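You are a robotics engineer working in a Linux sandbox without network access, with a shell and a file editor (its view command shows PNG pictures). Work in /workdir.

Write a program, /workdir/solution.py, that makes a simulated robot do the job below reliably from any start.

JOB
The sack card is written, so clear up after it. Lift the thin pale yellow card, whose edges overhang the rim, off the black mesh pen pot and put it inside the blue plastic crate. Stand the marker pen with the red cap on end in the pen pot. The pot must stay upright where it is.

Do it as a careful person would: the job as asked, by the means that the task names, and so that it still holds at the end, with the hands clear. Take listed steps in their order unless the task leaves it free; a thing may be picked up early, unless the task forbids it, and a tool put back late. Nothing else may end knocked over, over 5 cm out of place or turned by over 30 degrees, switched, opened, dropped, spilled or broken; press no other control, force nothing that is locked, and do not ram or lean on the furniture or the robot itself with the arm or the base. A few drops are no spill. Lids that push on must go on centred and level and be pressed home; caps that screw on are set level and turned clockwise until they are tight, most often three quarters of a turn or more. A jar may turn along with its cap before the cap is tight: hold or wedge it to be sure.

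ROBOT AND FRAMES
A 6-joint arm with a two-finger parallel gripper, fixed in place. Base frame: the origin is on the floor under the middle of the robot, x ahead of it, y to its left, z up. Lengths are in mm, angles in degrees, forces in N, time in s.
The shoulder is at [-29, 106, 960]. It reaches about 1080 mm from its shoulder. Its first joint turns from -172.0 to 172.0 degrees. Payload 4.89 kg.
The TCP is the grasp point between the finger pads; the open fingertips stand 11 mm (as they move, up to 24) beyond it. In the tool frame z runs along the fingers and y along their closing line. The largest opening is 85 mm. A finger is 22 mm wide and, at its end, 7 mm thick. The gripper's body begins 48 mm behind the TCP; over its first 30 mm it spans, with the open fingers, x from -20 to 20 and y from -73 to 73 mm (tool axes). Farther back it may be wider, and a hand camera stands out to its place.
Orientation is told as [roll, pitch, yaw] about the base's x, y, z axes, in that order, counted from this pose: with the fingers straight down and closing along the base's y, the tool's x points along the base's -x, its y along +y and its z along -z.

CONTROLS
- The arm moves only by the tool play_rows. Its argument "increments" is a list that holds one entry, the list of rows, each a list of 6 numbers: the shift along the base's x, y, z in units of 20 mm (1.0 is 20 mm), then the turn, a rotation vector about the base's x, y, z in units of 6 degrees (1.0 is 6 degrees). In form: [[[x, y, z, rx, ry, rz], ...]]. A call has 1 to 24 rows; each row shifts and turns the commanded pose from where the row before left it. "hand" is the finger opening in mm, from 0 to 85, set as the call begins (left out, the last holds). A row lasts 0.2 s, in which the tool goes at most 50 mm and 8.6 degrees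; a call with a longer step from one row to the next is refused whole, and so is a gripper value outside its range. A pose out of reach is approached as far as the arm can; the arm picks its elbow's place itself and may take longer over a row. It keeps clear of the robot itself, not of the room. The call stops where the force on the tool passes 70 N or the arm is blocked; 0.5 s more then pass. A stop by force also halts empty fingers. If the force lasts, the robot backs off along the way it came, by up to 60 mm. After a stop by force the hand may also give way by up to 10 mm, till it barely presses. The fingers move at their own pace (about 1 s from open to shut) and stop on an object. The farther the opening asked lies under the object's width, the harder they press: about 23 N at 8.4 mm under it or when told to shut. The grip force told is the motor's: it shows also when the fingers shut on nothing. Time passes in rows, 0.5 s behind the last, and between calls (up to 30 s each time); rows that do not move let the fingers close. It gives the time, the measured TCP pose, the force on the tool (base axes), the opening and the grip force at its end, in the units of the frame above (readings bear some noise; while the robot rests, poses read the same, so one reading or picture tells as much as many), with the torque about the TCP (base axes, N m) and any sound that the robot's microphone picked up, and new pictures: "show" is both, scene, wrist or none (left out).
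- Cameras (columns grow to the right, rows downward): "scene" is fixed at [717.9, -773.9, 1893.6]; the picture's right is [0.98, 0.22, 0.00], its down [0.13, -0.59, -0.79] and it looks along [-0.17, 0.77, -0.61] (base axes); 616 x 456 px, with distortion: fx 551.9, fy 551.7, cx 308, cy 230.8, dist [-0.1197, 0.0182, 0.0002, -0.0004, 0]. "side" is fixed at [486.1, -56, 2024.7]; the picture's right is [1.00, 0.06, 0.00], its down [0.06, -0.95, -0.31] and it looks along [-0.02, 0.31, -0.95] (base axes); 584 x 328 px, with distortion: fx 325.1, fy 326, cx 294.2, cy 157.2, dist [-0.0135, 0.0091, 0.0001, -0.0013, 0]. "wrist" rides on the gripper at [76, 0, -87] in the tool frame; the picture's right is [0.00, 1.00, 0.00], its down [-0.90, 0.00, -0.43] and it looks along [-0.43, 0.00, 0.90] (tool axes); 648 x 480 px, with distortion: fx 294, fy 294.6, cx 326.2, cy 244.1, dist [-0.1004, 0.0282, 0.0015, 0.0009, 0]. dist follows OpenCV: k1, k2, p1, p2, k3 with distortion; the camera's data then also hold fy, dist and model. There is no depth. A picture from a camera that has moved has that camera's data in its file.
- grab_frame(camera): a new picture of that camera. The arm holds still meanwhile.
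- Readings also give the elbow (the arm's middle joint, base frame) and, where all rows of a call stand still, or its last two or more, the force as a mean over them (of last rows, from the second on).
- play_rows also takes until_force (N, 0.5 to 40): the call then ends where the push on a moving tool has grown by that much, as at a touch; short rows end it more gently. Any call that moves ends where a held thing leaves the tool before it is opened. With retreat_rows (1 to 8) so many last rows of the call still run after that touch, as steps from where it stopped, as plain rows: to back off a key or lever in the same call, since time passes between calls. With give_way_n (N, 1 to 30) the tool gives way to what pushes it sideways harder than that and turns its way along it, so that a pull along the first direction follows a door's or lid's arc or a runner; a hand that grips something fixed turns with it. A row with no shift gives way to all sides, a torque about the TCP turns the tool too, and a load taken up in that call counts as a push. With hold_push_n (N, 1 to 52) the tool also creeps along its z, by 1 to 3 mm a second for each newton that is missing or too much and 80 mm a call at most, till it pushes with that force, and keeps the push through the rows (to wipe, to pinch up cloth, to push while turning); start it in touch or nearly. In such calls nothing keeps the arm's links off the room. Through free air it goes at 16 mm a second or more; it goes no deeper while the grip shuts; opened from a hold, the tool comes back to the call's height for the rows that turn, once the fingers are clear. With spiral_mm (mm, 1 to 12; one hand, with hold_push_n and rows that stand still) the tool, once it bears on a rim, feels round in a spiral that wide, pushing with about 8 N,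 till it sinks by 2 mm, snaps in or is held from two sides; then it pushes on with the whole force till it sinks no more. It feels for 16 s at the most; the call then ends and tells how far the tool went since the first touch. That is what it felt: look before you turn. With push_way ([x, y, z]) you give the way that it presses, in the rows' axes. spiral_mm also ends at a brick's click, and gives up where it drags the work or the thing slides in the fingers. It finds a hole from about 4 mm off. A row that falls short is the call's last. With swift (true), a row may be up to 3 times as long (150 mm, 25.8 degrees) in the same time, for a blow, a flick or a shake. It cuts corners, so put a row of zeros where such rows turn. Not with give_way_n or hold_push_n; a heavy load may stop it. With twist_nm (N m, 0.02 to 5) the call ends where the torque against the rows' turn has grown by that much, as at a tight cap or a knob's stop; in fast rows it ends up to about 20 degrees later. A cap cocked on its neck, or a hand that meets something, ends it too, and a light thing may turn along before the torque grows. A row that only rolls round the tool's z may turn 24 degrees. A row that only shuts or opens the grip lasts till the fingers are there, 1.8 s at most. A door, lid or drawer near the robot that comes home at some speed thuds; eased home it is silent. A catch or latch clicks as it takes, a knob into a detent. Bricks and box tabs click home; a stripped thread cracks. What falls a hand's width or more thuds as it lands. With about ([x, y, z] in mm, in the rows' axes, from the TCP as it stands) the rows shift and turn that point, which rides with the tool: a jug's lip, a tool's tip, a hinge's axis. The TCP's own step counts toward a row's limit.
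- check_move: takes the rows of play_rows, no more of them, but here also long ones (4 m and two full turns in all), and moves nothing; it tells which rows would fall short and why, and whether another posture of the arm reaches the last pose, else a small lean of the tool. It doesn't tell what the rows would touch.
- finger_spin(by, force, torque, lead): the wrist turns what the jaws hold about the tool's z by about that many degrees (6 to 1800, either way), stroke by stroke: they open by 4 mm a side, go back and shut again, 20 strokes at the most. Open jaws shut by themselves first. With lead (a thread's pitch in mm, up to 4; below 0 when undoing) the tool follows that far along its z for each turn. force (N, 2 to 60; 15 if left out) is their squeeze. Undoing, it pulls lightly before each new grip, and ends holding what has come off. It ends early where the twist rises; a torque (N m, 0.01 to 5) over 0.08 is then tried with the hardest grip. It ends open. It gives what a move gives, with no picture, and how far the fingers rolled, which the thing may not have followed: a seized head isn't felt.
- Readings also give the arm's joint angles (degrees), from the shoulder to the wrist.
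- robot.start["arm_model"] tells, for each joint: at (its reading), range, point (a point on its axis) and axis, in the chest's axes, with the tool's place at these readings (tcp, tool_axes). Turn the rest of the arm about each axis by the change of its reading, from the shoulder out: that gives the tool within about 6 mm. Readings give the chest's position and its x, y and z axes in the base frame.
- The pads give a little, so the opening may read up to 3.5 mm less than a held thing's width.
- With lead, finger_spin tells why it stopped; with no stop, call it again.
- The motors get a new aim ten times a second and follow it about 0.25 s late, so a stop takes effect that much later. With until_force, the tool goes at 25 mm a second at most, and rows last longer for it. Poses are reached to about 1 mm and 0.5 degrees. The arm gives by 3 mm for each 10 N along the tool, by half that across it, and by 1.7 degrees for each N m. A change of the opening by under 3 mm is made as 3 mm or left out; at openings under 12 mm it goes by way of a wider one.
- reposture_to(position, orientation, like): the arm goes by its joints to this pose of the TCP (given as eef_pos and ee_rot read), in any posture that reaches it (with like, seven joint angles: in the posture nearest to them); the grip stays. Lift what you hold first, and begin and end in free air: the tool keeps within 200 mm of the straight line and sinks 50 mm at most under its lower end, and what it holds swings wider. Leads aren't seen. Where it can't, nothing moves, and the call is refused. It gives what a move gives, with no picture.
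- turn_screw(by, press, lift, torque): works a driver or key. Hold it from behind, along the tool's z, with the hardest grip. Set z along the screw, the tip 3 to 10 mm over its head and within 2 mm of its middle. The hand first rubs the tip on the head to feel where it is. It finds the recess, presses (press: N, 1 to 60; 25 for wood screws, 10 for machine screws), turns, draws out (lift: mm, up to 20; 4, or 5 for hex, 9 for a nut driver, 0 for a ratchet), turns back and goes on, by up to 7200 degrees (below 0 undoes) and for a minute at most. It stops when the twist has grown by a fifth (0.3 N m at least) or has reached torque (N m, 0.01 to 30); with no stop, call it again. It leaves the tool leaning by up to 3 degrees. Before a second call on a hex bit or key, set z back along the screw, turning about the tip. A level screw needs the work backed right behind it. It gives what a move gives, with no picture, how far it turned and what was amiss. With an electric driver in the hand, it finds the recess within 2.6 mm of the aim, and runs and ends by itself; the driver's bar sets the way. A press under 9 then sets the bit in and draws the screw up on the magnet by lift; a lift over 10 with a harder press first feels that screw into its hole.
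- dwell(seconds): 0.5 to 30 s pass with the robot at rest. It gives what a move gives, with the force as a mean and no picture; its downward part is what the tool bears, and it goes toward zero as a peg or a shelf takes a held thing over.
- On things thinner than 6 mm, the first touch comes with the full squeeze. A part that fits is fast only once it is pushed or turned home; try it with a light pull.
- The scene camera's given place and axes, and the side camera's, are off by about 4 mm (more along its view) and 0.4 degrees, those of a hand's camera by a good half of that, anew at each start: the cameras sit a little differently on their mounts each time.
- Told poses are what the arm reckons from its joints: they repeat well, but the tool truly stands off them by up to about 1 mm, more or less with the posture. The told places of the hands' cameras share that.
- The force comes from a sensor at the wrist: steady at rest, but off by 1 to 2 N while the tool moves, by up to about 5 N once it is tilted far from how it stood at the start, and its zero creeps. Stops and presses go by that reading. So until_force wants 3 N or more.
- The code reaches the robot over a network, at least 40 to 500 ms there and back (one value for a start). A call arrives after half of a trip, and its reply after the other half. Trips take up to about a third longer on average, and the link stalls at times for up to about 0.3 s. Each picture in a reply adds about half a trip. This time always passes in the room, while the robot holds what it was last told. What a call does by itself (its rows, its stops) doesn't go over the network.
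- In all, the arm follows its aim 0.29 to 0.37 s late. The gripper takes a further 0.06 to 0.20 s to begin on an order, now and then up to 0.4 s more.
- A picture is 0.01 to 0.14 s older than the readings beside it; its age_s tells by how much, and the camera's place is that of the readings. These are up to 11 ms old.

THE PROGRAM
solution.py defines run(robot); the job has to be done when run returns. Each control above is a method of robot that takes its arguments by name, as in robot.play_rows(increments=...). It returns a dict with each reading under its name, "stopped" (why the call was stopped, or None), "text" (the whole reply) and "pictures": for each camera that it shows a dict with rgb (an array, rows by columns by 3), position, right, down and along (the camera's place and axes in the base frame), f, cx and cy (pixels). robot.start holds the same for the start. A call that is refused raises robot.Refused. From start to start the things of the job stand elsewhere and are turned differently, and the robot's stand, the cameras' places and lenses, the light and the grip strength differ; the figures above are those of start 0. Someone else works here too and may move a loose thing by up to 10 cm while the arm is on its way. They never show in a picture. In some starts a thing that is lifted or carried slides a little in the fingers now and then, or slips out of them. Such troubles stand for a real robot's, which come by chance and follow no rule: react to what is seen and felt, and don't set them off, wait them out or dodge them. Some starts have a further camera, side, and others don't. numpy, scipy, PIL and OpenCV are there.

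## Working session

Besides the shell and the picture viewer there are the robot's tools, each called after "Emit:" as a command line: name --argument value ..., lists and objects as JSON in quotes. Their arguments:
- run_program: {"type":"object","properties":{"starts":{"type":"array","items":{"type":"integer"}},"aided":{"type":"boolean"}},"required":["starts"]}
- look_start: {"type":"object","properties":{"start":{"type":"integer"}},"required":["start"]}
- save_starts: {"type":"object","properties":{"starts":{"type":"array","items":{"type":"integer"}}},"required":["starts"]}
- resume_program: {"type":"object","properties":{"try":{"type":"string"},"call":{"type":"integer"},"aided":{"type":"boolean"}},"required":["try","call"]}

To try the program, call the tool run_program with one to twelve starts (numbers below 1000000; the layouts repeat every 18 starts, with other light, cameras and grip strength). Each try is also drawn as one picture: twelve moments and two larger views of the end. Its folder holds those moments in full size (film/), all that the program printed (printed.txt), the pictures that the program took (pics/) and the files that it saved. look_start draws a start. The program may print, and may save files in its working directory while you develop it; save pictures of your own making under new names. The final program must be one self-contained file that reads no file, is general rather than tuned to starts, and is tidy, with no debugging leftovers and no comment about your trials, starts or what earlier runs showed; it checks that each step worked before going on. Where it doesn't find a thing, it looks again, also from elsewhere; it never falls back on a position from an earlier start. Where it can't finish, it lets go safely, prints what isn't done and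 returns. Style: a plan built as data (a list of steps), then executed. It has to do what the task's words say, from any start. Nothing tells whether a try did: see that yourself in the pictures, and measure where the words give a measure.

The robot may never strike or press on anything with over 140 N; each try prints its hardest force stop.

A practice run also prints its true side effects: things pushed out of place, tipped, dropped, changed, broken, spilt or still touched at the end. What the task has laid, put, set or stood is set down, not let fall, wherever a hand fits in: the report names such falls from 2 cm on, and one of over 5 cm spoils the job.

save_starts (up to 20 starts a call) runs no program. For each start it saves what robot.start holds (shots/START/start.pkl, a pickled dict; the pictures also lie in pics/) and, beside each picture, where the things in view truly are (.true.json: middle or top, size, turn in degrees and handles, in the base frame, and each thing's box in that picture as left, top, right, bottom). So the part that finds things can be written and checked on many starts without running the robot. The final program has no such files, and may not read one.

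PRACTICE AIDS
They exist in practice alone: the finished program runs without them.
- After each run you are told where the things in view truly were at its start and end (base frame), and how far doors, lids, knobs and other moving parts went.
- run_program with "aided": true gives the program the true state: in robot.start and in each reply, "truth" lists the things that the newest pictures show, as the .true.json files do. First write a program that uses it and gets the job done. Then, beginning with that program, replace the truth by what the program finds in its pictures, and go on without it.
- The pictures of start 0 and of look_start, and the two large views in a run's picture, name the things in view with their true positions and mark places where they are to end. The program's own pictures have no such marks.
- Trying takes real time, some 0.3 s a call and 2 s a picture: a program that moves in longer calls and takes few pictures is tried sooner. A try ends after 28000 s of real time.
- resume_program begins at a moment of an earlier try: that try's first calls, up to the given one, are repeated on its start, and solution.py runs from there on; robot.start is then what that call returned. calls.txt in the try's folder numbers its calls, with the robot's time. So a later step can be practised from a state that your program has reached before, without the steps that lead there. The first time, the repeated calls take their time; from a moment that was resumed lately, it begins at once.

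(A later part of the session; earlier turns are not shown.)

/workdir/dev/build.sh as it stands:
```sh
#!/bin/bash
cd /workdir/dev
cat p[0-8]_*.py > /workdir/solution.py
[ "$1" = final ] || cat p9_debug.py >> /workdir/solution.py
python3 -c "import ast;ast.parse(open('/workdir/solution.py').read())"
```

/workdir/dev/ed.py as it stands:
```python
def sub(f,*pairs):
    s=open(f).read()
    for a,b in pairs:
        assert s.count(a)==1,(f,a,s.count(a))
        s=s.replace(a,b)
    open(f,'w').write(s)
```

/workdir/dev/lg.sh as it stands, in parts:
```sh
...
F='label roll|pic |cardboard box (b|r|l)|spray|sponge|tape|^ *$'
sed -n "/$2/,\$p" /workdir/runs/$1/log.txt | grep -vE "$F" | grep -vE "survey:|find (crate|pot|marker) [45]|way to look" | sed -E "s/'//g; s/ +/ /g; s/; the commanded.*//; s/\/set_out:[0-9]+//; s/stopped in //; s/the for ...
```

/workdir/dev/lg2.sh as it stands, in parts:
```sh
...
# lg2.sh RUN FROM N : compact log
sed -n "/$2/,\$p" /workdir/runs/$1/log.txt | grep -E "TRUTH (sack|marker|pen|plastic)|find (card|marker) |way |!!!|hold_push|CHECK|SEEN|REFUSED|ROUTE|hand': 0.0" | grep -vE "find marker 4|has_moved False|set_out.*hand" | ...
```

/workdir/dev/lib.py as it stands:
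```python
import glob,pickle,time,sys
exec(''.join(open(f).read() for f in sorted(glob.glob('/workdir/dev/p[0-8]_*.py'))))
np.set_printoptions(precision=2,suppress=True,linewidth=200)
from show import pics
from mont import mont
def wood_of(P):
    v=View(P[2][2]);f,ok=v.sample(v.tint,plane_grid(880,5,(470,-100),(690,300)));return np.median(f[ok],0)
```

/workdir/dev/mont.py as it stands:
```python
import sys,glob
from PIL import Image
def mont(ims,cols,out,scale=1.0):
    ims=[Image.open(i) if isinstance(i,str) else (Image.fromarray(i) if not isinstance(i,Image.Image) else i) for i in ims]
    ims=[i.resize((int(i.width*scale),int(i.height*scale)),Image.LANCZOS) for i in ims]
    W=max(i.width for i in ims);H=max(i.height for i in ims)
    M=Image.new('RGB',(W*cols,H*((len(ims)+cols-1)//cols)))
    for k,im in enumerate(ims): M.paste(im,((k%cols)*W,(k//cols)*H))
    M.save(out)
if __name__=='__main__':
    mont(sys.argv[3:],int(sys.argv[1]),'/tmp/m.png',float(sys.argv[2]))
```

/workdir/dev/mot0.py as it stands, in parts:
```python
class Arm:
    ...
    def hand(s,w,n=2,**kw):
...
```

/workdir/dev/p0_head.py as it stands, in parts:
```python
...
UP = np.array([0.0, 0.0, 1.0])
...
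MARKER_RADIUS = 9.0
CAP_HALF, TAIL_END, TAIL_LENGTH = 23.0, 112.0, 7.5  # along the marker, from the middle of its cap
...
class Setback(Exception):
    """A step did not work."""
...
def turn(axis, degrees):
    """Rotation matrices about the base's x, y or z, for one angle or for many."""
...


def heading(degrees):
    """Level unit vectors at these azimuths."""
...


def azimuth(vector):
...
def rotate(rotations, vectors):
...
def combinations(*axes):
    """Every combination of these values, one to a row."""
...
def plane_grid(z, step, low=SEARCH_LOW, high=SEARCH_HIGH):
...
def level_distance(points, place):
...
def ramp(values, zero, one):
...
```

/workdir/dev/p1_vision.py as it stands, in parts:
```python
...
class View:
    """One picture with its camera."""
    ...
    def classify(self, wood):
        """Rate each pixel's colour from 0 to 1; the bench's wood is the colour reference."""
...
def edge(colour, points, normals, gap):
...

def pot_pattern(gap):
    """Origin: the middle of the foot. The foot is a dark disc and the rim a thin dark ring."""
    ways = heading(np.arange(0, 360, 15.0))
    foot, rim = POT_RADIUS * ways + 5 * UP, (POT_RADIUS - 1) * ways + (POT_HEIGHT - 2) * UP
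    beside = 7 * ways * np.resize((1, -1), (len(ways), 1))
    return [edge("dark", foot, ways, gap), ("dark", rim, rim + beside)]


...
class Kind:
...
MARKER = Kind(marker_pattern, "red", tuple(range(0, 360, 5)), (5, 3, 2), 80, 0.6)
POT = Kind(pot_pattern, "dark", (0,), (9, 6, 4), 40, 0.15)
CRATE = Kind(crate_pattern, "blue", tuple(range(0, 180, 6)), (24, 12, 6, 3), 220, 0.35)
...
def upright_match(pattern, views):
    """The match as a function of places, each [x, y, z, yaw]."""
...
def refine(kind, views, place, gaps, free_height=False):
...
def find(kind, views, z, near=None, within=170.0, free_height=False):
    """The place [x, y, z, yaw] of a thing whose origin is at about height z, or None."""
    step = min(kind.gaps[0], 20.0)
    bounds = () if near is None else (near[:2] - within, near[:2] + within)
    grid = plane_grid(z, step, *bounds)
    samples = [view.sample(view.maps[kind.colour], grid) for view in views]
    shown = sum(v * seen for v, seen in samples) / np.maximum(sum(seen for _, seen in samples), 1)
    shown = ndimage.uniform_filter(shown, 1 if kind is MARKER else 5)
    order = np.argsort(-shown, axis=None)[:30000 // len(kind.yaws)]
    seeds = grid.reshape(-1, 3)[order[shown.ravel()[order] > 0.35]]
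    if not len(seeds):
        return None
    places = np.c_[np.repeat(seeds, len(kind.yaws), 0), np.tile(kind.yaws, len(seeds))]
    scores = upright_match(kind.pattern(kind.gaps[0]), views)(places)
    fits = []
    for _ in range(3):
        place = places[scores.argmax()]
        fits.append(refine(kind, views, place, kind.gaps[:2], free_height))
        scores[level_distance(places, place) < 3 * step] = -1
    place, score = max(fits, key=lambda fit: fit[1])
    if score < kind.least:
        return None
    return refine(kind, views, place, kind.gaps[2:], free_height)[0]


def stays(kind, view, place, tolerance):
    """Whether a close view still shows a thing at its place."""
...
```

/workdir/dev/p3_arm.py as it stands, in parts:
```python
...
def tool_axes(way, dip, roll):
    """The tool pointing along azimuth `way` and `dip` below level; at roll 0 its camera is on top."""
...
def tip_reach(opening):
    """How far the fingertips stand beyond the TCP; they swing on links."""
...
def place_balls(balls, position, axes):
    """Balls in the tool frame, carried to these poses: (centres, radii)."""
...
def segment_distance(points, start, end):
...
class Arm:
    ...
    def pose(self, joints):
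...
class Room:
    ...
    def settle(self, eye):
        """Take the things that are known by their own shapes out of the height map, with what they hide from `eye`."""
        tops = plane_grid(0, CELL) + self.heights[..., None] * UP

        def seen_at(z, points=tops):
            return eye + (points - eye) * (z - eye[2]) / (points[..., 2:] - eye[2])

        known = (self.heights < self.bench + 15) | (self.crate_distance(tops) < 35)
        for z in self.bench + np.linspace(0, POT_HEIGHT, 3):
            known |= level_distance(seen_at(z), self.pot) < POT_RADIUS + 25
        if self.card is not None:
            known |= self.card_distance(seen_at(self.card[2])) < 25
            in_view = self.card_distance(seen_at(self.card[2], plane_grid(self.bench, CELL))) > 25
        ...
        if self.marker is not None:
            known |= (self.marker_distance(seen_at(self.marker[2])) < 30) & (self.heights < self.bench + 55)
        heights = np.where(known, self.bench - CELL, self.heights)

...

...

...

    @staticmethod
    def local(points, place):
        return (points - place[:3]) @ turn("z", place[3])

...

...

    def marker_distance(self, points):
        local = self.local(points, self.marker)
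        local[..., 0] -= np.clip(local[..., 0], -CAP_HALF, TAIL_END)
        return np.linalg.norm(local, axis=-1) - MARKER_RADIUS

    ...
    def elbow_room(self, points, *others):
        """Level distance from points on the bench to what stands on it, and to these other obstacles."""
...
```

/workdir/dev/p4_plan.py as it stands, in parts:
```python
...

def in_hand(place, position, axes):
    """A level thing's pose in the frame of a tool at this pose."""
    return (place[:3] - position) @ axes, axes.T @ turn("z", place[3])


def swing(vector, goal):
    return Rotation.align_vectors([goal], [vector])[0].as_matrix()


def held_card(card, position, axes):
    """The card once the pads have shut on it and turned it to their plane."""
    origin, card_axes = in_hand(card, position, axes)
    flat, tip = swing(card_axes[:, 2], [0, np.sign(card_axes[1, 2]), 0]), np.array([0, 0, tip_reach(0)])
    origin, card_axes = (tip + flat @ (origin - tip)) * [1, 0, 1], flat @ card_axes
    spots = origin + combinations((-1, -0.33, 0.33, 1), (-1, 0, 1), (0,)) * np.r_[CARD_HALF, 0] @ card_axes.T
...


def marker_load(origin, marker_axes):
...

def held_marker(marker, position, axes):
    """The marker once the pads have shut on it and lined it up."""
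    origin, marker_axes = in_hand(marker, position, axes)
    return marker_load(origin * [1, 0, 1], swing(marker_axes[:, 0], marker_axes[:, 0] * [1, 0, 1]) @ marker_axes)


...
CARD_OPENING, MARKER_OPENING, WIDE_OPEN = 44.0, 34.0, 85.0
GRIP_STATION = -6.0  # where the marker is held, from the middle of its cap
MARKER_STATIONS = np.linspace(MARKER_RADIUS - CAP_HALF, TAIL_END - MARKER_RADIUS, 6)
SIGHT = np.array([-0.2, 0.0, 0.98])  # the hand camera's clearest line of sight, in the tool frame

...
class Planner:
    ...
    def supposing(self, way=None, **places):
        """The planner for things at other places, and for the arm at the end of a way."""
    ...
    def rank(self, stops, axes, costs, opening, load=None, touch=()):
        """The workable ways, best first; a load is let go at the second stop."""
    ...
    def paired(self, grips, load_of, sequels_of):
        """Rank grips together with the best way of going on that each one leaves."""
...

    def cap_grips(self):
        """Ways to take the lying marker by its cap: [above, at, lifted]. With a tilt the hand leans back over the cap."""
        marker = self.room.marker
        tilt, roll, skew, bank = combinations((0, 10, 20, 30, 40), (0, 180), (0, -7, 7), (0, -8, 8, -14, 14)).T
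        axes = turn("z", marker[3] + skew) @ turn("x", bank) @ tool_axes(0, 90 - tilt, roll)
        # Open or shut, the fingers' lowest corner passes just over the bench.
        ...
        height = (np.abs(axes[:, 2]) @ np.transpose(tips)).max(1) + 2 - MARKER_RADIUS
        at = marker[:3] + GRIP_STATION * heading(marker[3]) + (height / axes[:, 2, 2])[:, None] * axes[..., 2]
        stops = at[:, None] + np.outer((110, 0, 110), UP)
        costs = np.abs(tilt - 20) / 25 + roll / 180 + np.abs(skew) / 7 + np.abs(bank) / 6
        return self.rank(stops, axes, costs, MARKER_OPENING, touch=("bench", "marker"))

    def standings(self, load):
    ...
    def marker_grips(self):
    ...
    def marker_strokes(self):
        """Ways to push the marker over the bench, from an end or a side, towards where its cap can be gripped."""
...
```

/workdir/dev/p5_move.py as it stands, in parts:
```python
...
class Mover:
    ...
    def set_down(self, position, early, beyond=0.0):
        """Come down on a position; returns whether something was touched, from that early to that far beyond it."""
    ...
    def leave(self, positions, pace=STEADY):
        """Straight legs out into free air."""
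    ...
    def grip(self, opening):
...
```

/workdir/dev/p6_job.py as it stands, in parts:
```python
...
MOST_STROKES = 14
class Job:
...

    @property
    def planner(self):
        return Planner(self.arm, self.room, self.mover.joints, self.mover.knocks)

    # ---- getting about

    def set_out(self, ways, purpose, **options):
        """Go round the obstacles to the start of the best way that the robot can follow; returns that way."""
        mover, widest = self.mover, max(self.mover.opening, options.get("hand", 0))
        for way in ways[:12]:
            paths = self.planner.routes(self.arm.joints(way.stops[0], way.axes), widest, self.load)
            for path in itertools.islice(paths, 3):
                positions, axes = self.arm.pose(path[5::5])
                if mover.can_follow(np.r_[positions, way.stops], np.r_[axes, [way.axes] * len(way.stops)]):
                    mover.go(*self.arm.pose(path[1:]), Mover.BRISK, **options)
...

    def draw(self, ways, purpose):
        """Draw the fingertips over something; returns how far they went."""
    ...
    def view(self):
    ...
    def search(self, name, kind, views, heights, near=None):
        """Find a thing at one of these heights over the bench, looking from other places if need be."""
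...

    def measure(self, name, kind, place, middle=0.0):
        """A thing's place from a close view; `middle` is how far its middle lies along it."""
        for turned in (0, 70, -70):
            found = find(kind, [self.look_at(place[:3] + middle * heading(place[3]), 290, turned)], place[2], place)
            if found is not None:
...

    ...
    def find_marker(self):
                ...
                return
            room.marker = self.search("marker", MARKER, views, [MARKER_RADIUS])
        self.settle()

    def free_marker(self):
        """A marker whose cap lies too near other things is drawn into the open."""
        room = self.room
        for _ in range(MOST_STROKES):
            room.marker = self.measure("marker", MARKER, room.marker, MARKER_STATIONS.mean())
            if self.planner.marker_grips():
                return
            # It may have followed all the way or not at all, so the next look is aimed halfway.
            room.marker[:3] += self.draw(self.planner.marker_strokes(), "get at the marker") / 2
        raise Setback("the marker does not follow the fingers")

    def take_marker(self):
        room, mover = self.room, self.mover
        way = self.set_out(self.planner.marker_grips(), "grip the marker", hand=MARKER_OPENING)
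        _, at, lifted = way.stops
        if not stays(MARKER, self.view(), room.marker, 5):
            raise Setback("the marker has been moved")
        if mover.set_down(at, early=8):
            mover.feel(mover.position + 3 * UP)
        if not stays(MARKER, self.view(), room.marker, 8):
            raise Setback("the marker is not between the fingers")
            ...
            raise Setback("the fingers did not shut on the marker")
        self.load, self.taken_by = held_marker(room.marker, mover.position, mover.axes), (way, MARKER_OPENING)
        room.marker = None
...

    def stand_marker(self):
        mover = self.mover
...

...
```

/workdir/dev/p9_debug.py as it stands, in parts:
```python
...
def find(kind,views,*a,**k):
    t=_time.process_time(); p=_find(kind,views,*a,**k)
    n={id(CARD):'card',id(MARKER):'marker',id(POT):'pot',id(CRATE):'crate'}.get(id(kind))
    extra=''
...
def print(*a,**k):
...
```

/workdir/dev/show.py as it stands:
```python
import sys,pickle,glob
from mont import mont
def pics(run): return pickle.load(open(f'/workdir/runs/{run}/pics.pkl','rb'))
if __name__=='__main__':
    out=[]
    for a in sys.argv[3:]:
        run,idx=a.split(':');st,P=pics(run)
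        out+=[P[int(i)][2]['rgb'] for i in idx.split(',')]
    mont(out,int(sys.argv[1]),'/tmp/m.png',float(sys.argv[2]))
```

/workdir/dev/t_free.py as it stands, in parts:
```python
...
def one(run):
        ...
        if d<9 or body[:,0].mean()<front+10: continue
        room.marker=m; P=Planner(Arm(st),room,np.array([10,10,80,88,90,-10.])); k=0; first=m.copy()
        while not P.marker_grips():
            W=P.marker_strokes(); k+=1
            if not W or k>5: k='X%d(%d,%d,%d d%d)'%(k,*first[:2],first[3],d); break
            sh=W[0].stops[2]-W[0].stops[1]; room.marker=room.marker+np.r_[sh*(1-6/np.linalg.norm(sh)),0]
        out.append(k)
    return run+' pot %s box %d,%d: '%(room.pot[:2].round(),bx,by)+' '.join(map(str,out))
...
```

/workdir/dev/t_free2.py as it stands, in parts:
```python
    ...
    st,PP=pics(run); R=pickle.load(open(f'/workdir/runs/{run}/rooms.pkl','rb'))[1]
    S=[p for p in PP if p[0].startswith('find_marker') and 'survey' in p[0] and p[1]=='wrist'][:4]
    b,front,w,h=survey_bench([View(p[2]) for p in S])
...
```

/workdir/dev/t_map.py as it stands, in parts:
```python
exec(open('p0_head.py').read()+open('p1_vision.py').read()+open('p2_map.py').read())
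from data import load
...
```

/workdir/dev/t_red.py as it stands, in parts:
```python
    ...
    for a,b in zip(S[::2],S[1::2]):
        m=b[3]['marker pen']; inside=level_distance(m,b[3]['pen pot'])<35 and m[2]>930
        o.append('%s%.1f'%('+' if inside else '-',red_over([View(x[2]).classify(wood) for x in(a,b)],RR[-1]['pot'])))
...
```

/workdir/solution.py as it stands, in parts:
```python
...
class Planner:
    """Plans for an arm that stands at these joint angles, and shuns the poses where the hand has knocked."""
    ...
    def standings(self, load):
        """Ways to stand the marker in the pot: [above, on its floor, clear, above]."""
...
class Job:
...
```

View /tmp/m.png

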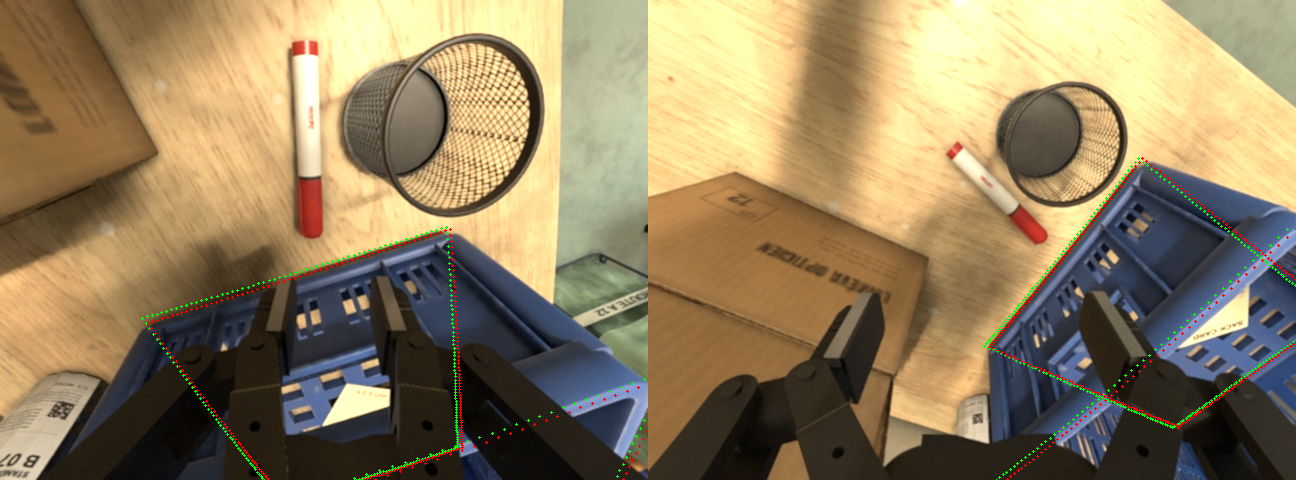

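```bash
cd /workdir/dev; python3 - <<'EOF'
from ed import sub
sub('p1_vision.py',
('''def pot_pattern(gap):''','''def upright_marker_pattern(gap):
    """The marker on end, cap up. Origin: the middle of the cap."""
    def sides(colour, stations):
        station, way = combinations(stations, np.arange(0, 360, 30)).T
        return edge(colour, MARKER_RADIUS * heading(way) - np.outer(station, UP), heading(way), gap)

    return [sides("red", (-19, 0, 19)), sides("white", (45, 80))]


def pot_pattern(gap):'''),
('''POT = Kind(''','''UPRIGHT_MARKER = Kind(upright_marker_pattern, "red", (0,), (5, 3, 2), 10, 0.3)
POT = Kind('''),
('''1 if kind is MARKER else 5''','''1 if kind.colour == "red" else 5'''))
EOF
cat > t_up.py <<'EOF'
from lib import *
UPRIGHT_MARKER=replace(UPRIGHT_MARKER,least=0.0)
def sc(V,p): return upright_match(upright_marker_pattern(3),V)(p[None])[0] if p is not None else 0
for run in sys.argv[1:]:
    st,P=pics(run); wood=wood_of(P)
    I=[i for i,p in enumerate(P) if p[0].startswith('find_marker') and 'survey' in p[0] and p[1]=='wrist']
    I=[i for i in I if i+3 in I and i+1 in I and i+2 in I][-1]
    V=[View(p[2]).classify(wood) for p in P[I:I+4]]
    p=find(UPRIGHT_MARKER,V,880+TAIL_END); print(run,I,p,'%.2f'%sc(V,p),'true',P[I][3].get('marker pen'))
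    if p is not None and sc(V,p)>0.25:
        for i in range(I+4,len(P)):
            if P[i][1]=='wrist':
                v=[View(P[i][2]).classify(wood)]; q=find(UPRIGHT_MARKER,v,880+TAIL_END,p)
                if q is not None: print('   ',i,P[i][0],q,'%.2f'%sc(v,q), 'lying:',find(MARKER,v,889))
EOF
python3 t_up.py 023_start39 022_start57 $(cd ../runs; ls -d 024* 020*) | cut -c1-170 | head -60
```

```text
023_start39 91 [645.   167.06 992.     0.  ] 0.52 true [ 649.  171.  947. -149.   90.]
    98 find_marker:1384/marker_in_pot:1296 [649. 166. 992.   0.] 0.67 lying: None
    99 find_marker:1384/marker_in_pot:1296 [640.   170.19 992.     0.  ] 0.56 lying: [724.31 120.31 889.   149.6 ]
    102 find_marker:1387/search:1243 [646.56 166.31 992.     0.  ] 0.61 lying: None
    103 find_marker:1387/search:1243 [648.06 164.44 992.     0.  ] 0.58 lying: None
    104 find_marker:1387/search:1243 [645.62 166.88 992.     0.  ] 0.59 lying: None
    105 find_marker:1387/search:1243 [647.12 165.81 992.     0.  ] 0.38 lying: None
    108 find_marker:1387/search:1243 [580.81  88.25 992.     0.  ] 0.01 lying: None
022_start57 40 [649.31 202.62 992.     0.  ] 0.47 true [648. 204. 947.  45.  90.]
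    47 find_marker:1385/marker_in_pot:1297 [649.75 202.88 992.     0.  ] 0.50 lying: None
    48 find_marker:1385/marker_in_pot:1297 [645.38 203.25 992.     0.  ] 0.44 lying: None
020_start36 67 [520.06   0.19 992.     0.  ] 0.08 true [564. -27. 888. 118.  54.]
020_start37 15 [480.56 107.75 992.     0.  ] 0.17 true [493. 160. 889. -92.   0.]
020_start38 35 None 0.00 true [563. 223. 890.  28. 108.]
020_start39 15 [646.    72.06 992.     0.  ] 0.08 true [688.   5. 889.  81.   0.]
020_start40 15 None 0.00 true [ 549.  133.  889. -160.    0.]
020_start41 25 [529.38 116.06 992.     0.  ] 0.17 true [545. 143. 889. -81.   0.]
020_start42 35 None 0.00 true [483. 264. 889. 174.  18.]
020_start43 15 [464.38 118.12 992.     0.  ] 0.18 true [469. 114. 889.  98.   0.]
020_start44 15 None 0.00 true [509. 154. 889.  19.   0.]
020_start45 15 [653.44 -36.38 992.     0.  ] 0.08 true [687. -67. 889.  74.   0.]
020_start46 15 None 0.00 true [ 601.  -27.  889. -149.    0.]
020_start47 25 [497.56  25.56 992.     0.  ] 0.21 true [506.   7. 889.  84.  18.]
024_start84 15 None 0.00 true None
024_start85 15 None 0.00 true None
024_start86 25 [562.56 209.25 992.     0.  ] 0.06 true None
024_start87 15 [551.62  28.38 992.     0.  ] 0.09 true None
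024_start88 91 [578.75 272.25 992.     0.  ] 0.21 true None
024_start89 24 None 0.00 true None
024_start90 15 [470.62  20.25 992.     0.  ] 0.09 true None
024_start91 28 [571.38  13.5  992.     0.  ] 0.21 true None
024_start92 25 None 0.00 true None
024_start93 26 [538.31   0.06 992.     0.  ] 0.15 true None
024_start94 15 None 0.00 true None
024_start95 15 [499.44 179.12 992.     0.  ] 0.18 true None
```

```bash
cd /workdir/dev; python3 - <<'EOF'
from ed import sub
sub('p1_vision.py',('(5, 3, 2), 10, 0.3)','(5, 3, 2), 10, 0.33)'))
sub('p3_arm.py',
('''    @staticmethod
    def local(''','''    @property
    def marker_on_end(self):
        return self.marker[2] > self.bench + TAIL_END / 2

    @property
    def marker_along(self):
        return -UP if self.marker_on_end else heading(self.marker[3])

    @property
    def marker_kind(self):
        return UPRIGHT_MARKER if self.marker_on_end else MARKER

    @staticmethod
    def local('''),
('''        local = self.local(points, self.marker)
        local[..., 0] -= np.clip(local[..., 0], -CAP_HALF, TAIL_END)
        return np.linalg.norm(local, axis=-1) - MARKER_RADIUS''','''        cap, tail = self.marker[:3] + np.outer((-CAP_HALF, TAIL_END), self.marker_along)
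        return segment_distance(points, cap, tail) - MARKER_RADIUS'''),
('''(self.heights < self.bench + 55)''','''(self.heights < self.marker[2] + 46)'''))
sub('p4_plan.py',
('''def in_hand(place, position, axes):
    """A level thing's pose in the frame of a tool at this pose."""
    return (place[:3] - position) @ axes, axes.T @ turn("z", place[3])


def swing(vector, goal):
    return Rotation.align_vectors([goal], [vector])[0].as_matrix()


''',''),
('''    origin, card_axes = in_hand(card, position, axes)
    flat, tip = swing(card_axes[:, 2], [0, np.sign(card_axes[1, 2]), 0]), np.array([0, 0, tip_reach(0)])
''','''    origin, card_axes = (card[:3] - position) @ axes, axes.T @ turn("z", card[3])
    flat = Rotation.align_vectors([[0, np.sign(card_axes[1, 2]), 0]], [card_axes[:, 2]])[0].as_matrix()
    tip = np.array([0, 0, tip_reach(0)])
'''),
('''def held_marker(marker, position, axes):
    """The marker once the pads have shut on it and lined it up."""
    origin, marker_axes = in_hand(marker, position, axes)
    return marker_load(origin * [1, 0, 1], swing(marker_axes[:, 0], marker_axes[:, 0] * [1, 0, 1]) @ marker_axes)
''','''def held_marker(room, position, axes):
    """The marker once the pads have shut on it and lined it up; its z faces the hand."""
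    origin, along = (room.marker[:3] - position) @ axes, room.marker_along @ axes
    lined_up = turn("y", np.degrees(np.arctan2(-along[2], along[0]))) @ turn("x", 180 * (along[0] > 0))
    return marker_load(origin * [1, 0, 1], lined_up)
'''),
('''    def cap_grips(self):
        """Ways to take the lying marker by its cap: [above, at, lifted]. With a tilt the hand leans back over the cap."""
        marker = self.room.marker
        tilt, roll, skew, bank = combinations((0, 10, 20, 30, 40), (0, 180), (0, -7, 7), (0, -8, 8, -14, 14)).T
''','''    def holds(self, stations, tilts):
        """Ways to take the lying marker: [above, at, lifted]. With a tilt the hand leans towards the cap's end."""
        marker = self.room.marker
        station, tilt, roll, skew, bank = combinations(stations, tilts, (0, 180), (0, -7, 7), (0, -8, 8, -14, 14)).T
'''),
('''        at = marker[:3] + GRIP_STATION * heading(marker[3]) + (height / axes[:, 2, 2])[:, None] * axes[..., 2]
        stops = at[:, None] + np.outer((110, 0, 110), UP)
        costs = np.abs(tilt - 20) / 25 + roll / 180 + np.abs(skew) / 7 + np.abs(bank) / 6
        return self.rank(stops, axes, costs, MARKER_OPENING, touch=("bench", "marker"))
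''','''        at = marker[:3] + np.outer(station, heading(marker[3])) + (height / axes[:, 2, 2])[:, None] * axes[..., 2]
        costs = np.abs(tilt - np.mean(tilts)) / 25 + roll / 180 + np.abs(skew) / 7 + np.abs(bank) / 6
        return self.rank(at[:, None] + DOWN_AND_UP, axes, costs, MARKER_OPENING, touch=("bench", "marker"))

    def barrel_grips(self):
        return self.holds((GRIP_STATION, 20, 45, 70, 95), (-40, -20, 0, 20, 40))

    def cap_grips(self):
        if not self.room.marker_on_end:
            return self.holds((GRIP_STATION,), (0, 10, 20, 30, 40))
        way, dip = combinations(np.arange(0, 360, 15), (20, 35, 50, 65)).T
        at = np.tile(self.room.marker[:3] - GRIP_STATION * UP, (len(way), 1))
        return self.rank(at[:, None] + DOWN_AND_UP, tool_axes(way, dip, 0), np.abs(dip - 35) / 25, MARKER_OPENING, touch=("marker",))

    def restings(self, load, axes):
        """Ways to lay the marker down in the open, by a hand that took it with these axes: [above, down, above]."""
        room = self.room

        def space(points):
            return np.minimum(room.elbow_room(points, "crate floor"), points[..., 0] - room.front)

        spots = plane_grid(room.bench + MARKER_RADIUS, 30, room.pot[:2] - 330, room.pot[:2] + 330).reshape(-1, 3)
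        spots = spots[np.argsort(-np.minimum(space(spots), 130) + level_distance(spots, room.pot) / 20)[:24]]
        index, spin = combinations(range(len(spots)), np.arange(0, 360, 30)).T
        axes = turn("z", spin) @ axes
        down = spots[index.astype(int)] - rotate(axes, load.origin)
        spaces = space(place_balls(load.balls, down, axes)[0])
        costs = 12 * ramp(spaces[:, 0], 130, 30) + 8 * ramp(spaces.min(1), 90, 20)
        return self.rank(down[:, None] + DOWN_AND_UP, axes, costs, MARKER_OPENING, load, touch=("bench",))
'''),
('''        marker = self.room.marker
        return self.paired(self.cap_grips(), lambda way: held_marker(marker, way.stops[-2], way.axes),''','''        return self.paired(self.cap_grips(), lambda way: held_marker(self.room, way.stops[-2], way.axes),'''),
('''SIGHT = np.array''','''DOWN_AND_UP = np.outer((110, 0, 110), UP)
SIGHT = np.array'''))
sub('p6_job.py',
('''    def measure(self, name, kind, place, middle=0.0):
        """A thing's place from a close view; `middle` is how far its middle lies along it."""''','''    def measure(self, name, kind, place, to_middle=0.0):
        """A thing's place from a close view."""'''),
('''place[:3] + middle * heading(place[3])''','''place[:3] + to_middle'''),
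('''            room.marker = self.search("marker", MARKER, views, [MARKER_RADIUS])
''','''            room.marker = find(UPRIGHT_MARKER, views, room.bench + TAIL_END)
        if room.marker is None:
            room.marker = self.search("marker", MARKER, views, [MARKER_RADIUS])
'''),
('''        """A marker whose cap lies too near other things is drawn into the open."""
        room = self.room
        for _ in range(MOST_STROKES):
            room.marker = self.measure("marker", MARKER, room.marker, MARKER_STATIONS.mean())
            if self.planner.marker_grips():
                return
            # It may have followed all the way or not at all, so the next look is aimed halfway.
            room.marker[:3] += self.draw(self.planner.marker_strokes(), "get at the marker") / 2
        raise Setback("the marker does not follow the fingers")

    def take_marker(self):
        room, mover = self.room, self.mover
        way = self.set_out(self.planner.marker_grips(), "grip the marker", hand=MARKER_OPENING)
        _, at, lifted = way.stops
        if not stays(MARKER, self.view(), room.marker, 5):
''','''        """A marker whose cap lies too near other things is lifted or pushed into the open."""
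        room = self.room
        for _ in range(MOST_STROKES):
            room.marker = self.measure("marker", room.marker_kind, room.marker, MARKER_STATIONS.mean() * room.marker_along)
            if room.marker_on_end or self.planner.marker_grips():
                return
            grips, strokes = self.planner.barrel_grips(), self.planner.marker_strokes()
            if grips and all(grips[0].cost < stroke.cost for stroke in strokes):
                self.lift_marker(grips)
                self.rest_marker()
            else:
                # It may follow all the way or not at all, so the next look is aimed halfway.
                room.marker[:3] += self.draw(strokes, "get at the marker") / 2
        raise Setback("the marker's cap stays out of reach")

    def take_marker(self):
        self.lift_marker(self.planner.marker_grips())

    def lift_marker(self, ways):
        room, mover = self.room, self.mover
        way = self.set_out(ways, "grip the marker", hand=MARKER_OPENING)
        _, at, lifted = way.stops
        if not stays(room.marker_kind, self.view(), room.marker, 6):
'''),
('''        if not stays(MARKER, self.view(), room.marker, 8):''','''        if not stays(room.marker_kind, self.view(), room.marker, 8):'''),
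('''held_marker(room.marker, mover''','''held_marker(room, mover'''),
('''    def stand_marker(self):''','''    def rest_marker(self):
        mover, load = self.mover, self.load
        _, down, clear = self.set_out(self.planner.restings(load, mover.aim), "lay the marker in the open").stops
        mover.set_down(down, early=25, beyond=8)
        mover.grip(MARKER_OPENING)
        self.load = None
        self.room.marker = np.r_[down + mover.aim @ load.origin, azimuth(mover.aim @ load.axes[:, 0])]
        mover.leave([clear])

    def stand_marker(self):'''))
sub('t_free.py',('''            W=P.marker_strokes(); k+=1
''','''            W=P.marker_strokes(); G=P.barrel_grips(); k+=1
            if G and k<6 and all(G[0].cost<w.cost for w in W):
                load=held_marker(room,G[0].stops[1],G[0].axes); Rs=P.supposing(G[0],marker=None).restings(load,G[0].axes)
                if Rs:
                    r=Rs[0]; room.marker=np.r_[r.stops[1]+r.axes@load.origin,azimuth(r.axes@load.axes[:,0])]; tag+='b'; continue
                tag+='R'
            tag+='s'
'''),("k=0; first","k=0; tag=''; first"),("out.append(k)","out.append((tag+(k if isinstance(k,str) else ':%d'%P.marker_grips()[0].cost)) if k else '.')"))
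EOF
grep -n "in_hand\|swing(" p*.py; sed -i "s/id(MARKER):'marker',/id(MARKER):'marker',id(UPRIGHT_MARKER):'upright',/" p9_debug.py
time python3 t_free.py 20 020_start37 020_start39 020_start41 020_start44 020_start46 020_start47 021_start49 021_start53 020_start42 020_start36
```

```text
020_start37 pot [581. -15.] box 742,100: . . . . . . . . . . . . . . . . . . . b:4
020_start39 pot [597. 234.] box 738,100: . . . b:14 . . . . . . . . . . . . b:3 . . .
020_start41 pot [625. 189.] box 688,100: . . . b:4 sX1(613,302,351 d31) . b:4 . b:8 . . . sX1(686,249,127 d20) . . b:5 . b:4 . .
020_start44 pot [527. 286.] box 690,100: . . b:3 . . . b:3 . . b:4 b:4 . b:3 . b:3 . . . . .
020_start46 pot [571. 200.] box 690,100: . . . b:6 . b:4 . . . . . . . b:3 . b:4 . . . .
020_start47 pot [614.  28.] box 742,100: b:5 . . . . b:4 . . . . . . . . . . . . b:4 .
021_start49 pot [617. 133.] box 696,100: . b:5 . sb:5 . sX1(686,269,246 d9) . b:3 . . . b:4 b:3 b:4 . . . . b:3 .
021_start53 pot [623. -64.] box 740,100: . . . . . . . . . b:4 . . b:4 . . . b:5 . b:4 .
020_start42 pot [442. 453.] box 692,100: . . . . . . . b:4 . . . . . . . . . . . .
020_start36 pot [539. 238.] box 738,100: . . b:5 . . . . . . . b:3 . . . . . . b:3 . .
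real	0m42.789s
user	1m20.889s
sys	0m0.818s
```

```bash
cd /workdir/dev; cat > exp7.py <<'EOF'

# stand the marker on the bench first; then lay it in a tight place; to practise the recovery
import inspect as _in
_n=[0]; _st=Planner.standings; _sm2=Job.stand_marker; _tm=Job.take_marker; _M=[]
def _take(self): _M.append(self.room.marker.copy()); _tm(self)
def _stand(self):
    _n[0]+=1; mover=self.mover; room=self.room; P=self.planner; load=self.load
    if _n[0]==1:
        # lay it in a place where the cap can't be gripped
        rng=np.random.default_rng(int(abs(mover.robot.start['pictures']['scene']['position'][0])*10))
        for _ in range(300):
            cap=room.pot[:3]+np.r_[rng.uniform(-200,200,2),MARKER_RADIUS]; axes=turn('z',rng.uniform(-120,120))@mover.aim
            down=cap-axes@load.origin; body=place_balls(load.balls,down,axes)[0]
            if room.elbow_room(body,'crate floor').min()<20 or body[:,0].min()<room.front+60 or room.elbow_room(body)[0]>75: continue
            m=np.r_[cap,azimuth(axes@load.axes[:,0])]
            W=P.rank(down[None,None]+DOWN_AND_UP,axes[None],np.zeros(1),MARKER_OPENING,load,touch=('bench',))
            if W:
                _,down,clear=self.set_out(W,'test').stops; mover.set_down(down,25,8); mover.grip(MARKER_OPENING); self.load=None; mover.leave([clear])
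                _force[0]=1; raise Setback('TEST laid at %s'%m)
        _n[0]+=1
    if _n[0]==2:
        W=P.supposing(pot=np.r_[_M[0][:2]+30*heading(_M[0][3])[:2],room.bench-3,0]).standings(load)
        W=[w for w in W if abs((w.axes@load.axes[:,0])[2])>0.999]
        W=P.rank(np.array([w.stops for w in W]),np.array([w.axes for w in W]),np.zeros(len(W)),MARKER_OPENING,load,touch=('bench',))
        _,down,*out=self.set_out(W,'test').stops; mover.set_down(down,25,15); mover.grip(MARKER_OPENING); self.load=None; mover.leave(out,12)
        raise Setback('TEST stood')
    _sm2(self)
_force=[0]; _mg=Planner.marker_grips; _rm=Job.rest_marker; _dr=Job.draw
Planner.marker_grips=lambda self: [] if _force[0] else _mg(self)
def _rest(self): _force[0]=0; _rm(self)
def _draw(self,*a): _force[0]=0; return _dr(self,*a)
Job.rest_marker=_rest; Job.draw=_draw
PLAN=[replace(s,action={'stand_marker':_stand,'take_marker':_take}.get(s.action.__name__,s.action)) for s in PLAN]
EOF
./build.sh; cat exp7.py >> ../solution.py
```

```text
(no output)
```

Emit:
run_program --starts '[16,3,13,7]' --aided true

```text
start 16: the program ran to its end; ended at 449 s after 271 calls; force stops 0; side effects: none; picture: runs/025_start16/film.png
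truly, at the start (base frame, mm): sack card middle [525.0, 303.0, 978.0], turned 21.0 degrees; plastic crate middle [654.0, 594.0, 965.0], turned 86.0 degrees; marker pen middle [567.0, 144.0, 889.0], turned 82.0 degrees; pen pot middle [525.0, 303.0, 929.0], turned 21.0 degrees; cardboard box front flap middle [692.0, 150.0, 1087.0], turned to 6.0 degrees (shut -90.0, open 60.0)
truly, at the end (base frame, mm): sack card middle [641.0, 641.0, 892.0], turned 65.0 degrees; plastic crate middle [654.0, 594.0, 965.0], turned 86.0 degrees; marker pen middle [527.0, 301.0, 951.0], turned -130.0 degrees; pen pot middle [525.0, 303.0, 929.0], turned 21.0 degrees; cardboard box front flap middle [692.0, 150.0, 1087.0], turned to 6.0 degrees (shut -90.0, open 60.0); cardboard box left flap middle [778.0, 267.0, 1083.0], turned to 7.0 degrees (shut -90.0, open 60.0)
truly, parts that move: cardboard box front flap turns from -90 (shut) to 60 (open) degrees: 6 at the start, 6 to 6 on the way, 6 at the end; cardboard box left flap turns from -90 (shut) to 60 (open) degrees: 7 at the start, 7 to 7 on the way, 7 at the end; cardboard box right flap turns from -90 (shut) to 60 (open) degrees: 5 at the start, 5 to 5 on the way, 5 at the end; cardboard box back flap turns from -90 (shut) to 60 (open) degrees: 4 at the start, 4 to 4 on the way, 4 at the end; spray bottle trigger turns from 0 (shut) to 20 (open) degrees: -0 at the start, -0 to -0 on the way, -0 at the end
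stand the marker on the pot's floor: TEST laid at [ 515.5  179.2  890.7 -119.5]
make sure that the cap can be reached: the marker is not between the fingers
grip the marker and lift it: stopped in row 6: the held thing left the tool; the commanded pose is now the measured one
grip the marker and lift it: stopped in row 6: the held thing left the tool; the commanded pose is now the measured one
stand the marker on the pot's floor: TEST stood
Done: put the card inside the crate
Done: stand the marker in the pot

start 3: the program ran to its end; ended at 533 s after 328 calls; force stops 0; side effects: none; picture: runs/025_start3/film.png
truly, at the start (base frame, mm): sack card middle [600.0, 234.0, 978.0], turned -87.0 degrees; plastic crate middle [609.0, 653.0, 965.0], turned -162.0 degrees; marker pen middle [688.0, 5.0, 889.0], turned 81.0 degrees; pen pot middle [600.0, 234.0, 929.0], turned -87.0 degrees
truly, at the end (base frame, mm): sack card middle [643.0, 661.0, 892.0], turned -79.0 degrees; plastic crate middle [609.0, 653.0, 965.0], turned -162.0 degrees; marker pen middle [580.0, 35.0, 947.0], turned 88.0 degrees; pen pot middle [600.0, 234.0, 929.0], turned -87.0 degrees; cardboard box front flap middle [742.0, 100.0, 1087.0], turned to 6.0 degrees (shut -90.0, open 60.0); cardboard box right flap middle [828.0, -16.0, 1083.0], turned to 5.0 degrees (shut -90.0, open 60.0); label roll middle [613.0, -150.0, 932.0], turned 0.0 degrees; cardboard box middle [828.0, 100.0, 961.0], turned -90.0 degrees; cardboard box left flap middle [828.0, 217.0, 1083.0], turned to 7.0 degrees (shut -90.0, open 60.0); cardboard box back flap middle [913.0, 100.0, 1088.0], turned to 4.0 degrees (shut -90.0, open 60.0); label roll middle [663.0, -260.0, 932.0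], turned 0.0 degrees; sponge middle [778.0, -220.0, 896.0]; spray bottle trigger middle [948.0, -183.0, 1105.0], turned to -0.0 degrees (shut 0.0, open 20.0)
truly, parts that move: cardboard box front flap turns from -90 (shut) to 60 (open) degrees: 6 at the start, 6 to 6 on the way, 6 at the end; cardboard box left flap turns from -90 (shut) to 60 (open) degrees: 7 at the start, 7 to 7 on the way, 7 at the end; cardboard box right flap turns from -90 (shut) to 60 (open) degrees: 5 at the start, 5 to 5 on the way, 5 at the end; cardboard box back flap turns from -90 (shut) to 60 (open) degrees: 4 at the start, 4 to 4 on the way, 4 at the end; spray bottle trigger turns from 0 (shut) to 20 (open) degrees: -0 at the start, -0 to -0 on the way, -0 at the end
make sure that the cap can be reached: stopped in row 9: the held thing left the tool; the commanded pose is now the measured one
stand the marker on the pot's floor: TEST laid at [638.1 421.  889.3 -27.4]
make sure that the cap can be reached: stopped in row 5: the held thing left the tool; the commanded pose is now the measured one
stand the marker on the pot's floor: TEST stood
grip the marker and lift it: the marker has been moved
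grip the marker and lift it: the marker has been moved
grip the marker and lift it: the marker has been moved
grip the marker and lift it: the marker has been moved
Done: put the card inside the crate
NOT done: stand the marker in the pot

start 13: the program ran to its end; ended at 462 s after 278 calls; force stops 0; side effects: none; picture: runs/025_start13/film.png
truly, at the start (base frame, mm): sack card middle [618.0, 133.0, 978.0], turned 91.0 degrees; plastic crate middle [610.0, 652.0, 965.0], turned 117.0 degrees; marker pen middle [507.0, 275.0, 889.0], turned -6.0 degrees; pen pot middle [618.0, 133.0, 929.0], turned 91.0 degrees
truly, at the end (base frame, mm): sack card middle [638.0, 609.0, 892.0], turned 84.0 degrees; plastic crate middle [610.0, 652.0, 965.0], turned 117.0 degrees; marker pen middle [618.0, 134.0, 951.0], turned 172.0 degrees; pen pot middle [618.0, 133.0, 929.0], turned 91.0 degrees; cardboard box front flap middle [692.0, 150.0, 1087.0], turned to 6.0 degrees (shut -90.0, open 60.0); cardboard box left flap middle [778.0, 267.0, 1083.0], turned to 7.0 degrees (shut -90.0, open 60.0); cardboard box right flap middle [778.0, 34.0, 1083.0], turned to 5.0 degrees (shut -90.0, open 60.0); cardboard box back flap middle [863.0, 150.0, 1088.0], turned to 4.0 degrees (shut -90.0, open 60.0); label roll middle [498.0, -60.0, 932.0], turned 0.0 degrees; cardboard box middle [778.0, 150.0, 961.0], turned -90.0 degrees; label roll middle [548.0, -170.0, 932.0], turned 0.0 degrees
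truly, parts that move: cardboard box front flap turns from -90 (shut) to 60 (open) degrees: 6 at the start, 6 to 6 on the way, 6 at the end; cardboard box left flap turns from -90 (shut) to 60 (open) degrees: 7 at the start, 7 to 7 on the way, 7 at the end; cardboard box right flap turns from -90 (shut) to 60 (open) degrees: 5 at the start, 5 to 5 on the way, 5 at the end; cardboard box back flap turns from -90 (shut) to 60 (open) degrees: 4 at the start, 4 to 4 on the way, 4 at the end; spray bottle trigger turns from 0 (shut) to 20 (open) degrees: -0 at the start, -0 to -0 on the way, -0 at the end
grip the marker and lift it: stopped in row 5: the held thing left the tool; the commanded pose is now the measured one
stand the marker on the pot's floor: TEST laid at [ 544.7  323.   890.4 -121.4]
make sure that the cap can be reached: the marker is not between the fingers
stand the marker on the pot's floor: TEST stood
stand the marker on the pot's floor: stopped in row 4: the held thing left the tool; the commanded pose is now the measured one
Done: put the card inside the crate
Done: stand the marker in the pot

start 7: the program ran to its end; ended at 362 s after 202 calls; force stops 0; side effects: none; picture: runs/025_start7/film.png
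truly, at the start (base frame, mm): sack card middle [500.0, 317.0, 978.0], turned 45.0 degrees; plastic crate middle [711.0, 617.0, 965.0], turned 92.0 degrees; marker pen middle [469.0, 114.0, 889.0], turned 98.0 degrees; pen pot middle [500.0, 317.0, 929.0], turned 45.0 degrees
truly, at the end (base frame, mm): sack card middle [695.0, 666.0, 892.0], turned 52.0 degrees; plastic crate middle [711.0, 617.0, 965.0], turned 92.0 degrees; marker pen middle [465.0, 130.0, 947.0], turned 82.0 degrees; pen pot middle [500.0, 317.0, 929.0], turned 45.0 degrees; cardboard box front flap middle [742.0, 100.0, 1087.0], turned to 6.0 degrees (shut -90.0, open 60.0); label roll middle [548.0, -99.0, 932.0], turned 0.0 degrees; cardboard box left flap middle [828.0, 217.0, 1083.0], turned to 7.0 degrees (shut -90.0, open 60.0); cardboard box right flap middle [828.0, -16.0, 1083.0], turned to 5.0 degrees (shut -90.0, open 60.0); cardboard box middle [828.0, 100.0, 961.0], turned -90.0 degrees; label roll middle [598.0, -209.0, 932.0], turned 0.0 degrees
truly, parts that move: cardboard box front flap turns from -90 (shut) to 60 (open) degrees: 6 at the start, 6 to 6 on the way, 6 at the end; cardboard box left flap turns from -90 (shut) to 60 (open) degrees: 7 at the start, 7 to 7 on the way, 7 at the end; cardboard box right flap turns from -90 (shut) to 60 (open) degrees: 5 at the start, 5 to 5 on the way, 5 at the end; cardboard box back flap turns from -90 (shut) to 60 (open) degrees: 4 at the start, 4 to 4 on the way, 4 at the end
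stand the marker on the pot's floor: TEST stood
grip the marker and lift it: the marker has been moved
grip the marker and lift it: the marker has been moved
grip the marker and lift it: the marker has been moved
grip the marker and lift it: the marker has been moved
Done: put the card inside the crate
NOT done: stand the marker in the pot
```

```bash
cd /workdir/dev; for s in 3 7 16 13; do echo == $s; sed -n "/TEST stood/,\$p" ../runs/025_start$s/log.txt | grep -E "find upright|way g|stays|!!!|lift_marker|TRUTH marker|SEEN" | grep -v Done| sed -E "s/'//g; s/ +/ /g; s/; the commanded.*//; s/\/set_out:[0-9]+//; s/stopped in //; s/ [0-9.]+s$//; s/the force on the tool changed.*/touch/" | grep -vE "hand: 34" | cut -c1-130 | head -13; done
```

```text
== 3
!!!!!! stand the marker on the pots floor: TEST stood
 find upright 4 [579.1 36.8 992.3 0. ] score 0.54
 find upright 1 [578.9 37.3 992.3 0. ] score 0.57
 way grip the marker #0 of 1 cost 5.2 az 135 dip 35
 CHECK stays False score 0.39 off 9.2
!!!!!! grip the marker and lift it: the marker has been moved
 find upright 4 [578.8 36.9 992.3 0. ] score 0.55
 find upright 1 [578.8 37.4 992.3 0. ] score 0.57
 way grip the marker #0 of 1 cost 5.2 az 135 dip 35
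 CHECK stays False score 0.41 off 9.3
!!!!!! grip the marker and lift it: the marker has been moved
 find upright 4 [579.3 36.9 992.3 0. ] score 0.54
 find upright 1 [578.5 37.5 992.3 0. ] score 0.57
== 7
!!!!!! stand the marker on the pots floor: TEST stood
 find upright 4 [463. 129.8 992.8 0. ] score 0.49
 find upright 1 [463.3 130.6 992.8 0. ] score 0.52
 way grip the marker #0 of 1 cost 5.2 az -149 dip 35
 CHECK stays False score 0.35 off 10.1
!!!!!! grip the marker and lift it: the marker has been moved
 find upright 4 [462.8 129.6 992.8 0. ] score 0.51
 find upright 1 [463.1 129.8 992.8 0. ] score 0.51
 way grip the marker #0 of 2 cost 5.9 az -149 dip 35
 CHECK stays False score 0.40 off 10.2
!!!!!! grip the marker and lift it: the marker has been moved
 find upright 4 [462.8 129.6 992.8 0. ] score 0.51
 find upright 1 [462.9 130.7 992.8 0. ] score 0.55
== 16
!!!!!! stand the marker on the pots floor: TEST stood
 find upright 4 [570.7 158.6 993.7 0. ] score 0.48
 find upright 1 [571. 160.6 993.7 0. ] score 0.47
 way grip the marker #0 of 1 cost 4.9 az 105 dip 35
 CHECK stays True score 0.59 off 1.9
 CHECK stays True score 0.39 off 2.4
 TRUTH marker pen [570. 162. 948. -4. 90.]
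 TRUTH marker pen [ 570. 162. 1057. -58. 90.]
 TRUTH marker pen [ 527. 301. 1078. -124. 90.]
 SEEN planned [-41.4 0. 28.9] seen None true [-42.4 -0.1 31.5]
 TRUTH marker pen [ 527. 301. 1078. -123. 90.]
 TRUTH marker pen [ 526. 301. 964. -123. 90.]
 TRUTH marker pen [ 527. 301. 951. -118. 90.]
== 13
!!!!!! stand the marker on the pots floor: TEST stood
 find upright 4 [518.5 274.8 993.4 0. ] score 0.47
 find upright 1 [518.6 275.7 993.4 0. ] score 0.52
 way grip the marker #0 of 2 cost 7.0 az 105 dip 19
 CHECK stays True score 0.51 off 1.2
 CHECK stays True score 0.41 off 1.3
 TRUTH marker pen [ 518. 277. 948. -158. 89.]
 TRUTH marker pen [ 518. 277. 1058. -127. 89.]
 TRUTH marker pen [ 523. 263. 948. -149. 89.]
!!!!!! stand the marker on the pots floor: row 4: the held thing left the tool
 TRUTH marker pen [ 523. 263. 947. -148. 90.]
 find upright 4 [521.8 260.6 993.4 0. ] score 0.46
 find upright 1 [522.5 260.9 993.4 0. ] score 0.48
```

```bash
cd /workdir/dev; grep -h SEEN ../runs/025*/log.txt; grep -h SEEN ../runs/024*/log.txt | cut -c1-70; cat > t_up2.py <<'EOF'
from lib import *
import re
for run in ('025_start3','025_start7','025_start16','025_start13'):
    st,P=pics(run); wood=wood_of(P); L=open(f'/workdir/runs/{run}/log.txt').read().split('\n'); place=None; o=[]
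    for i,l in enumerate(L):
        m=re.search(r'find (upright|marker) 1 \[([^\]]*)\]',l)
        if m: place=np.array(m[2].split(),float); kind=UPRIGHT_MARKER if m[1]=='upright' else MARKER
        m=re.search(r'pic (\d+) wrist .*lift_marker',l)
        if m:
            v=View(P[int(m[1])][2]).classify(wood); fit,sc=refine(kind,[v],place,kind.gaps[:2]); here=upright_match(kind.pattern(kind.gaps[1]),[v])(place[None])[0]
            o.append('%s %.2f/%.2f d%.0f'%('U' if kind is UPRIGHT_MARKER else 'L',here,sc,level_distance(fit,place)))
    print(run,*o,sep=' | ')
EOF
python3 t_up2.py; grep -hE "way (lay the marker|grip the marker|get at)" ../runs/025_start3/log.txt ../runs/025_start16/log.txt | head -16
```

```text
      SEEN planned [-47.3   0.   17. ] seen None true [-47.8  -0.3  19.4]
      SEEN planned [-41.4   0.   28.9] seen None true [-42.4  -0.1  31.5]
      SEEN planned [-47.2   0.   38.5] seen None true None
      SEEN planned [49.7 -0.  27.2] seen [48.1 -0.  30. ] true None
      SEEN planned [47.1  0.  38.5] seen [46.3  0.  40.6] true None
      SEEN planned [47.1  0.  38.6] seen [47.8  0.  39.8] true None
      SEEN planned [50.7 -0.  23.2] seen [52.7 -0.  21.5] true None
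      SEEN planned [47.8 -0.  38.4] seen [48.2 -0.  40. ] true None
      SEEN planned [47.9 -0.  38.2] seen [48.5 -0.  40.9] true None
      SEEN planned [50.7  0.  27.9] seen [50.8  0.  27. ] true None
      SEEN planned [46.8  0.  37.9] seen [45.6  0.  43.2] true None
      SEEN planned [45.6  0.  43.2] seen [45.6  0.  43.2] true None
      SEEN planned [-47.   -0.   39.1] seen None true None
      SEEN planned [39.5  0.  56.3] seen [39.2  0.  56.7] true None
025_start3 | L 0.81/0.98 d3 | L 0.60/0.74 d3 | L 0.55/0.55 d0 | L 0.44/0.55 d0 | L 0.98/1.00 d1 | L 0.66/0.71 d5 | L 0.96/1.00 d2 | L 0.51/0.74 d4
025_start7
025_start16 | L 0.53/0.93 d2 | L 0.00/0.00 d0 | L 0.56/0.97 d2 | L 0.28/0.62 d3
025_start13 | L 0.92/1.00 d2 | L 0.00/0.00 d0 | L 0.94/1.00 d2 | L 0.74/0.77 d5
      way grip the marker #0 of 34 cost 4.3 az -8 dip 81
      way grip the marker #0 of 33 cost 6.1 az -74 dip 65
      way lay the marker in the open #0 of 166 cost 2.3 az -104 dip 65
      way grip the marker #0 of 2 cost 4.7 az -138 dip 80
      way grip the marker #0 of 282 cost 0.6 az -27 dip 90
      way grip the marker #0 of 245 cost 0.6 az -28 dip 90
      way lay the marker in the open #0 of 145 cost 3.7 az -62 dip 90
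      way grip the marker #0 of 3 cost 3.6 az -119 dip 69
      way grip the marker #0 of 1 cost 5.2 az 135 dip 35
      way grip the marker #0 of 1 cost 5.2 az 135 dip 35
      way grip the marker #0 of 1 cost 5.1 az 135 dip 35
      way grip the marker #0 of 1 cost 5.2 az 135 dip 35
      way grip the marker #0 of 2 cost 6.9 az -99 dip 80
      way grip the marker #0 of 571 cost 0.2 az -119 dip 89
      way grip the marker #0 of 569 cost 0.2 az -112 dip 90
      way lay the marker in the open #0 of 230 cost 1.6 az 101 dip 90
```

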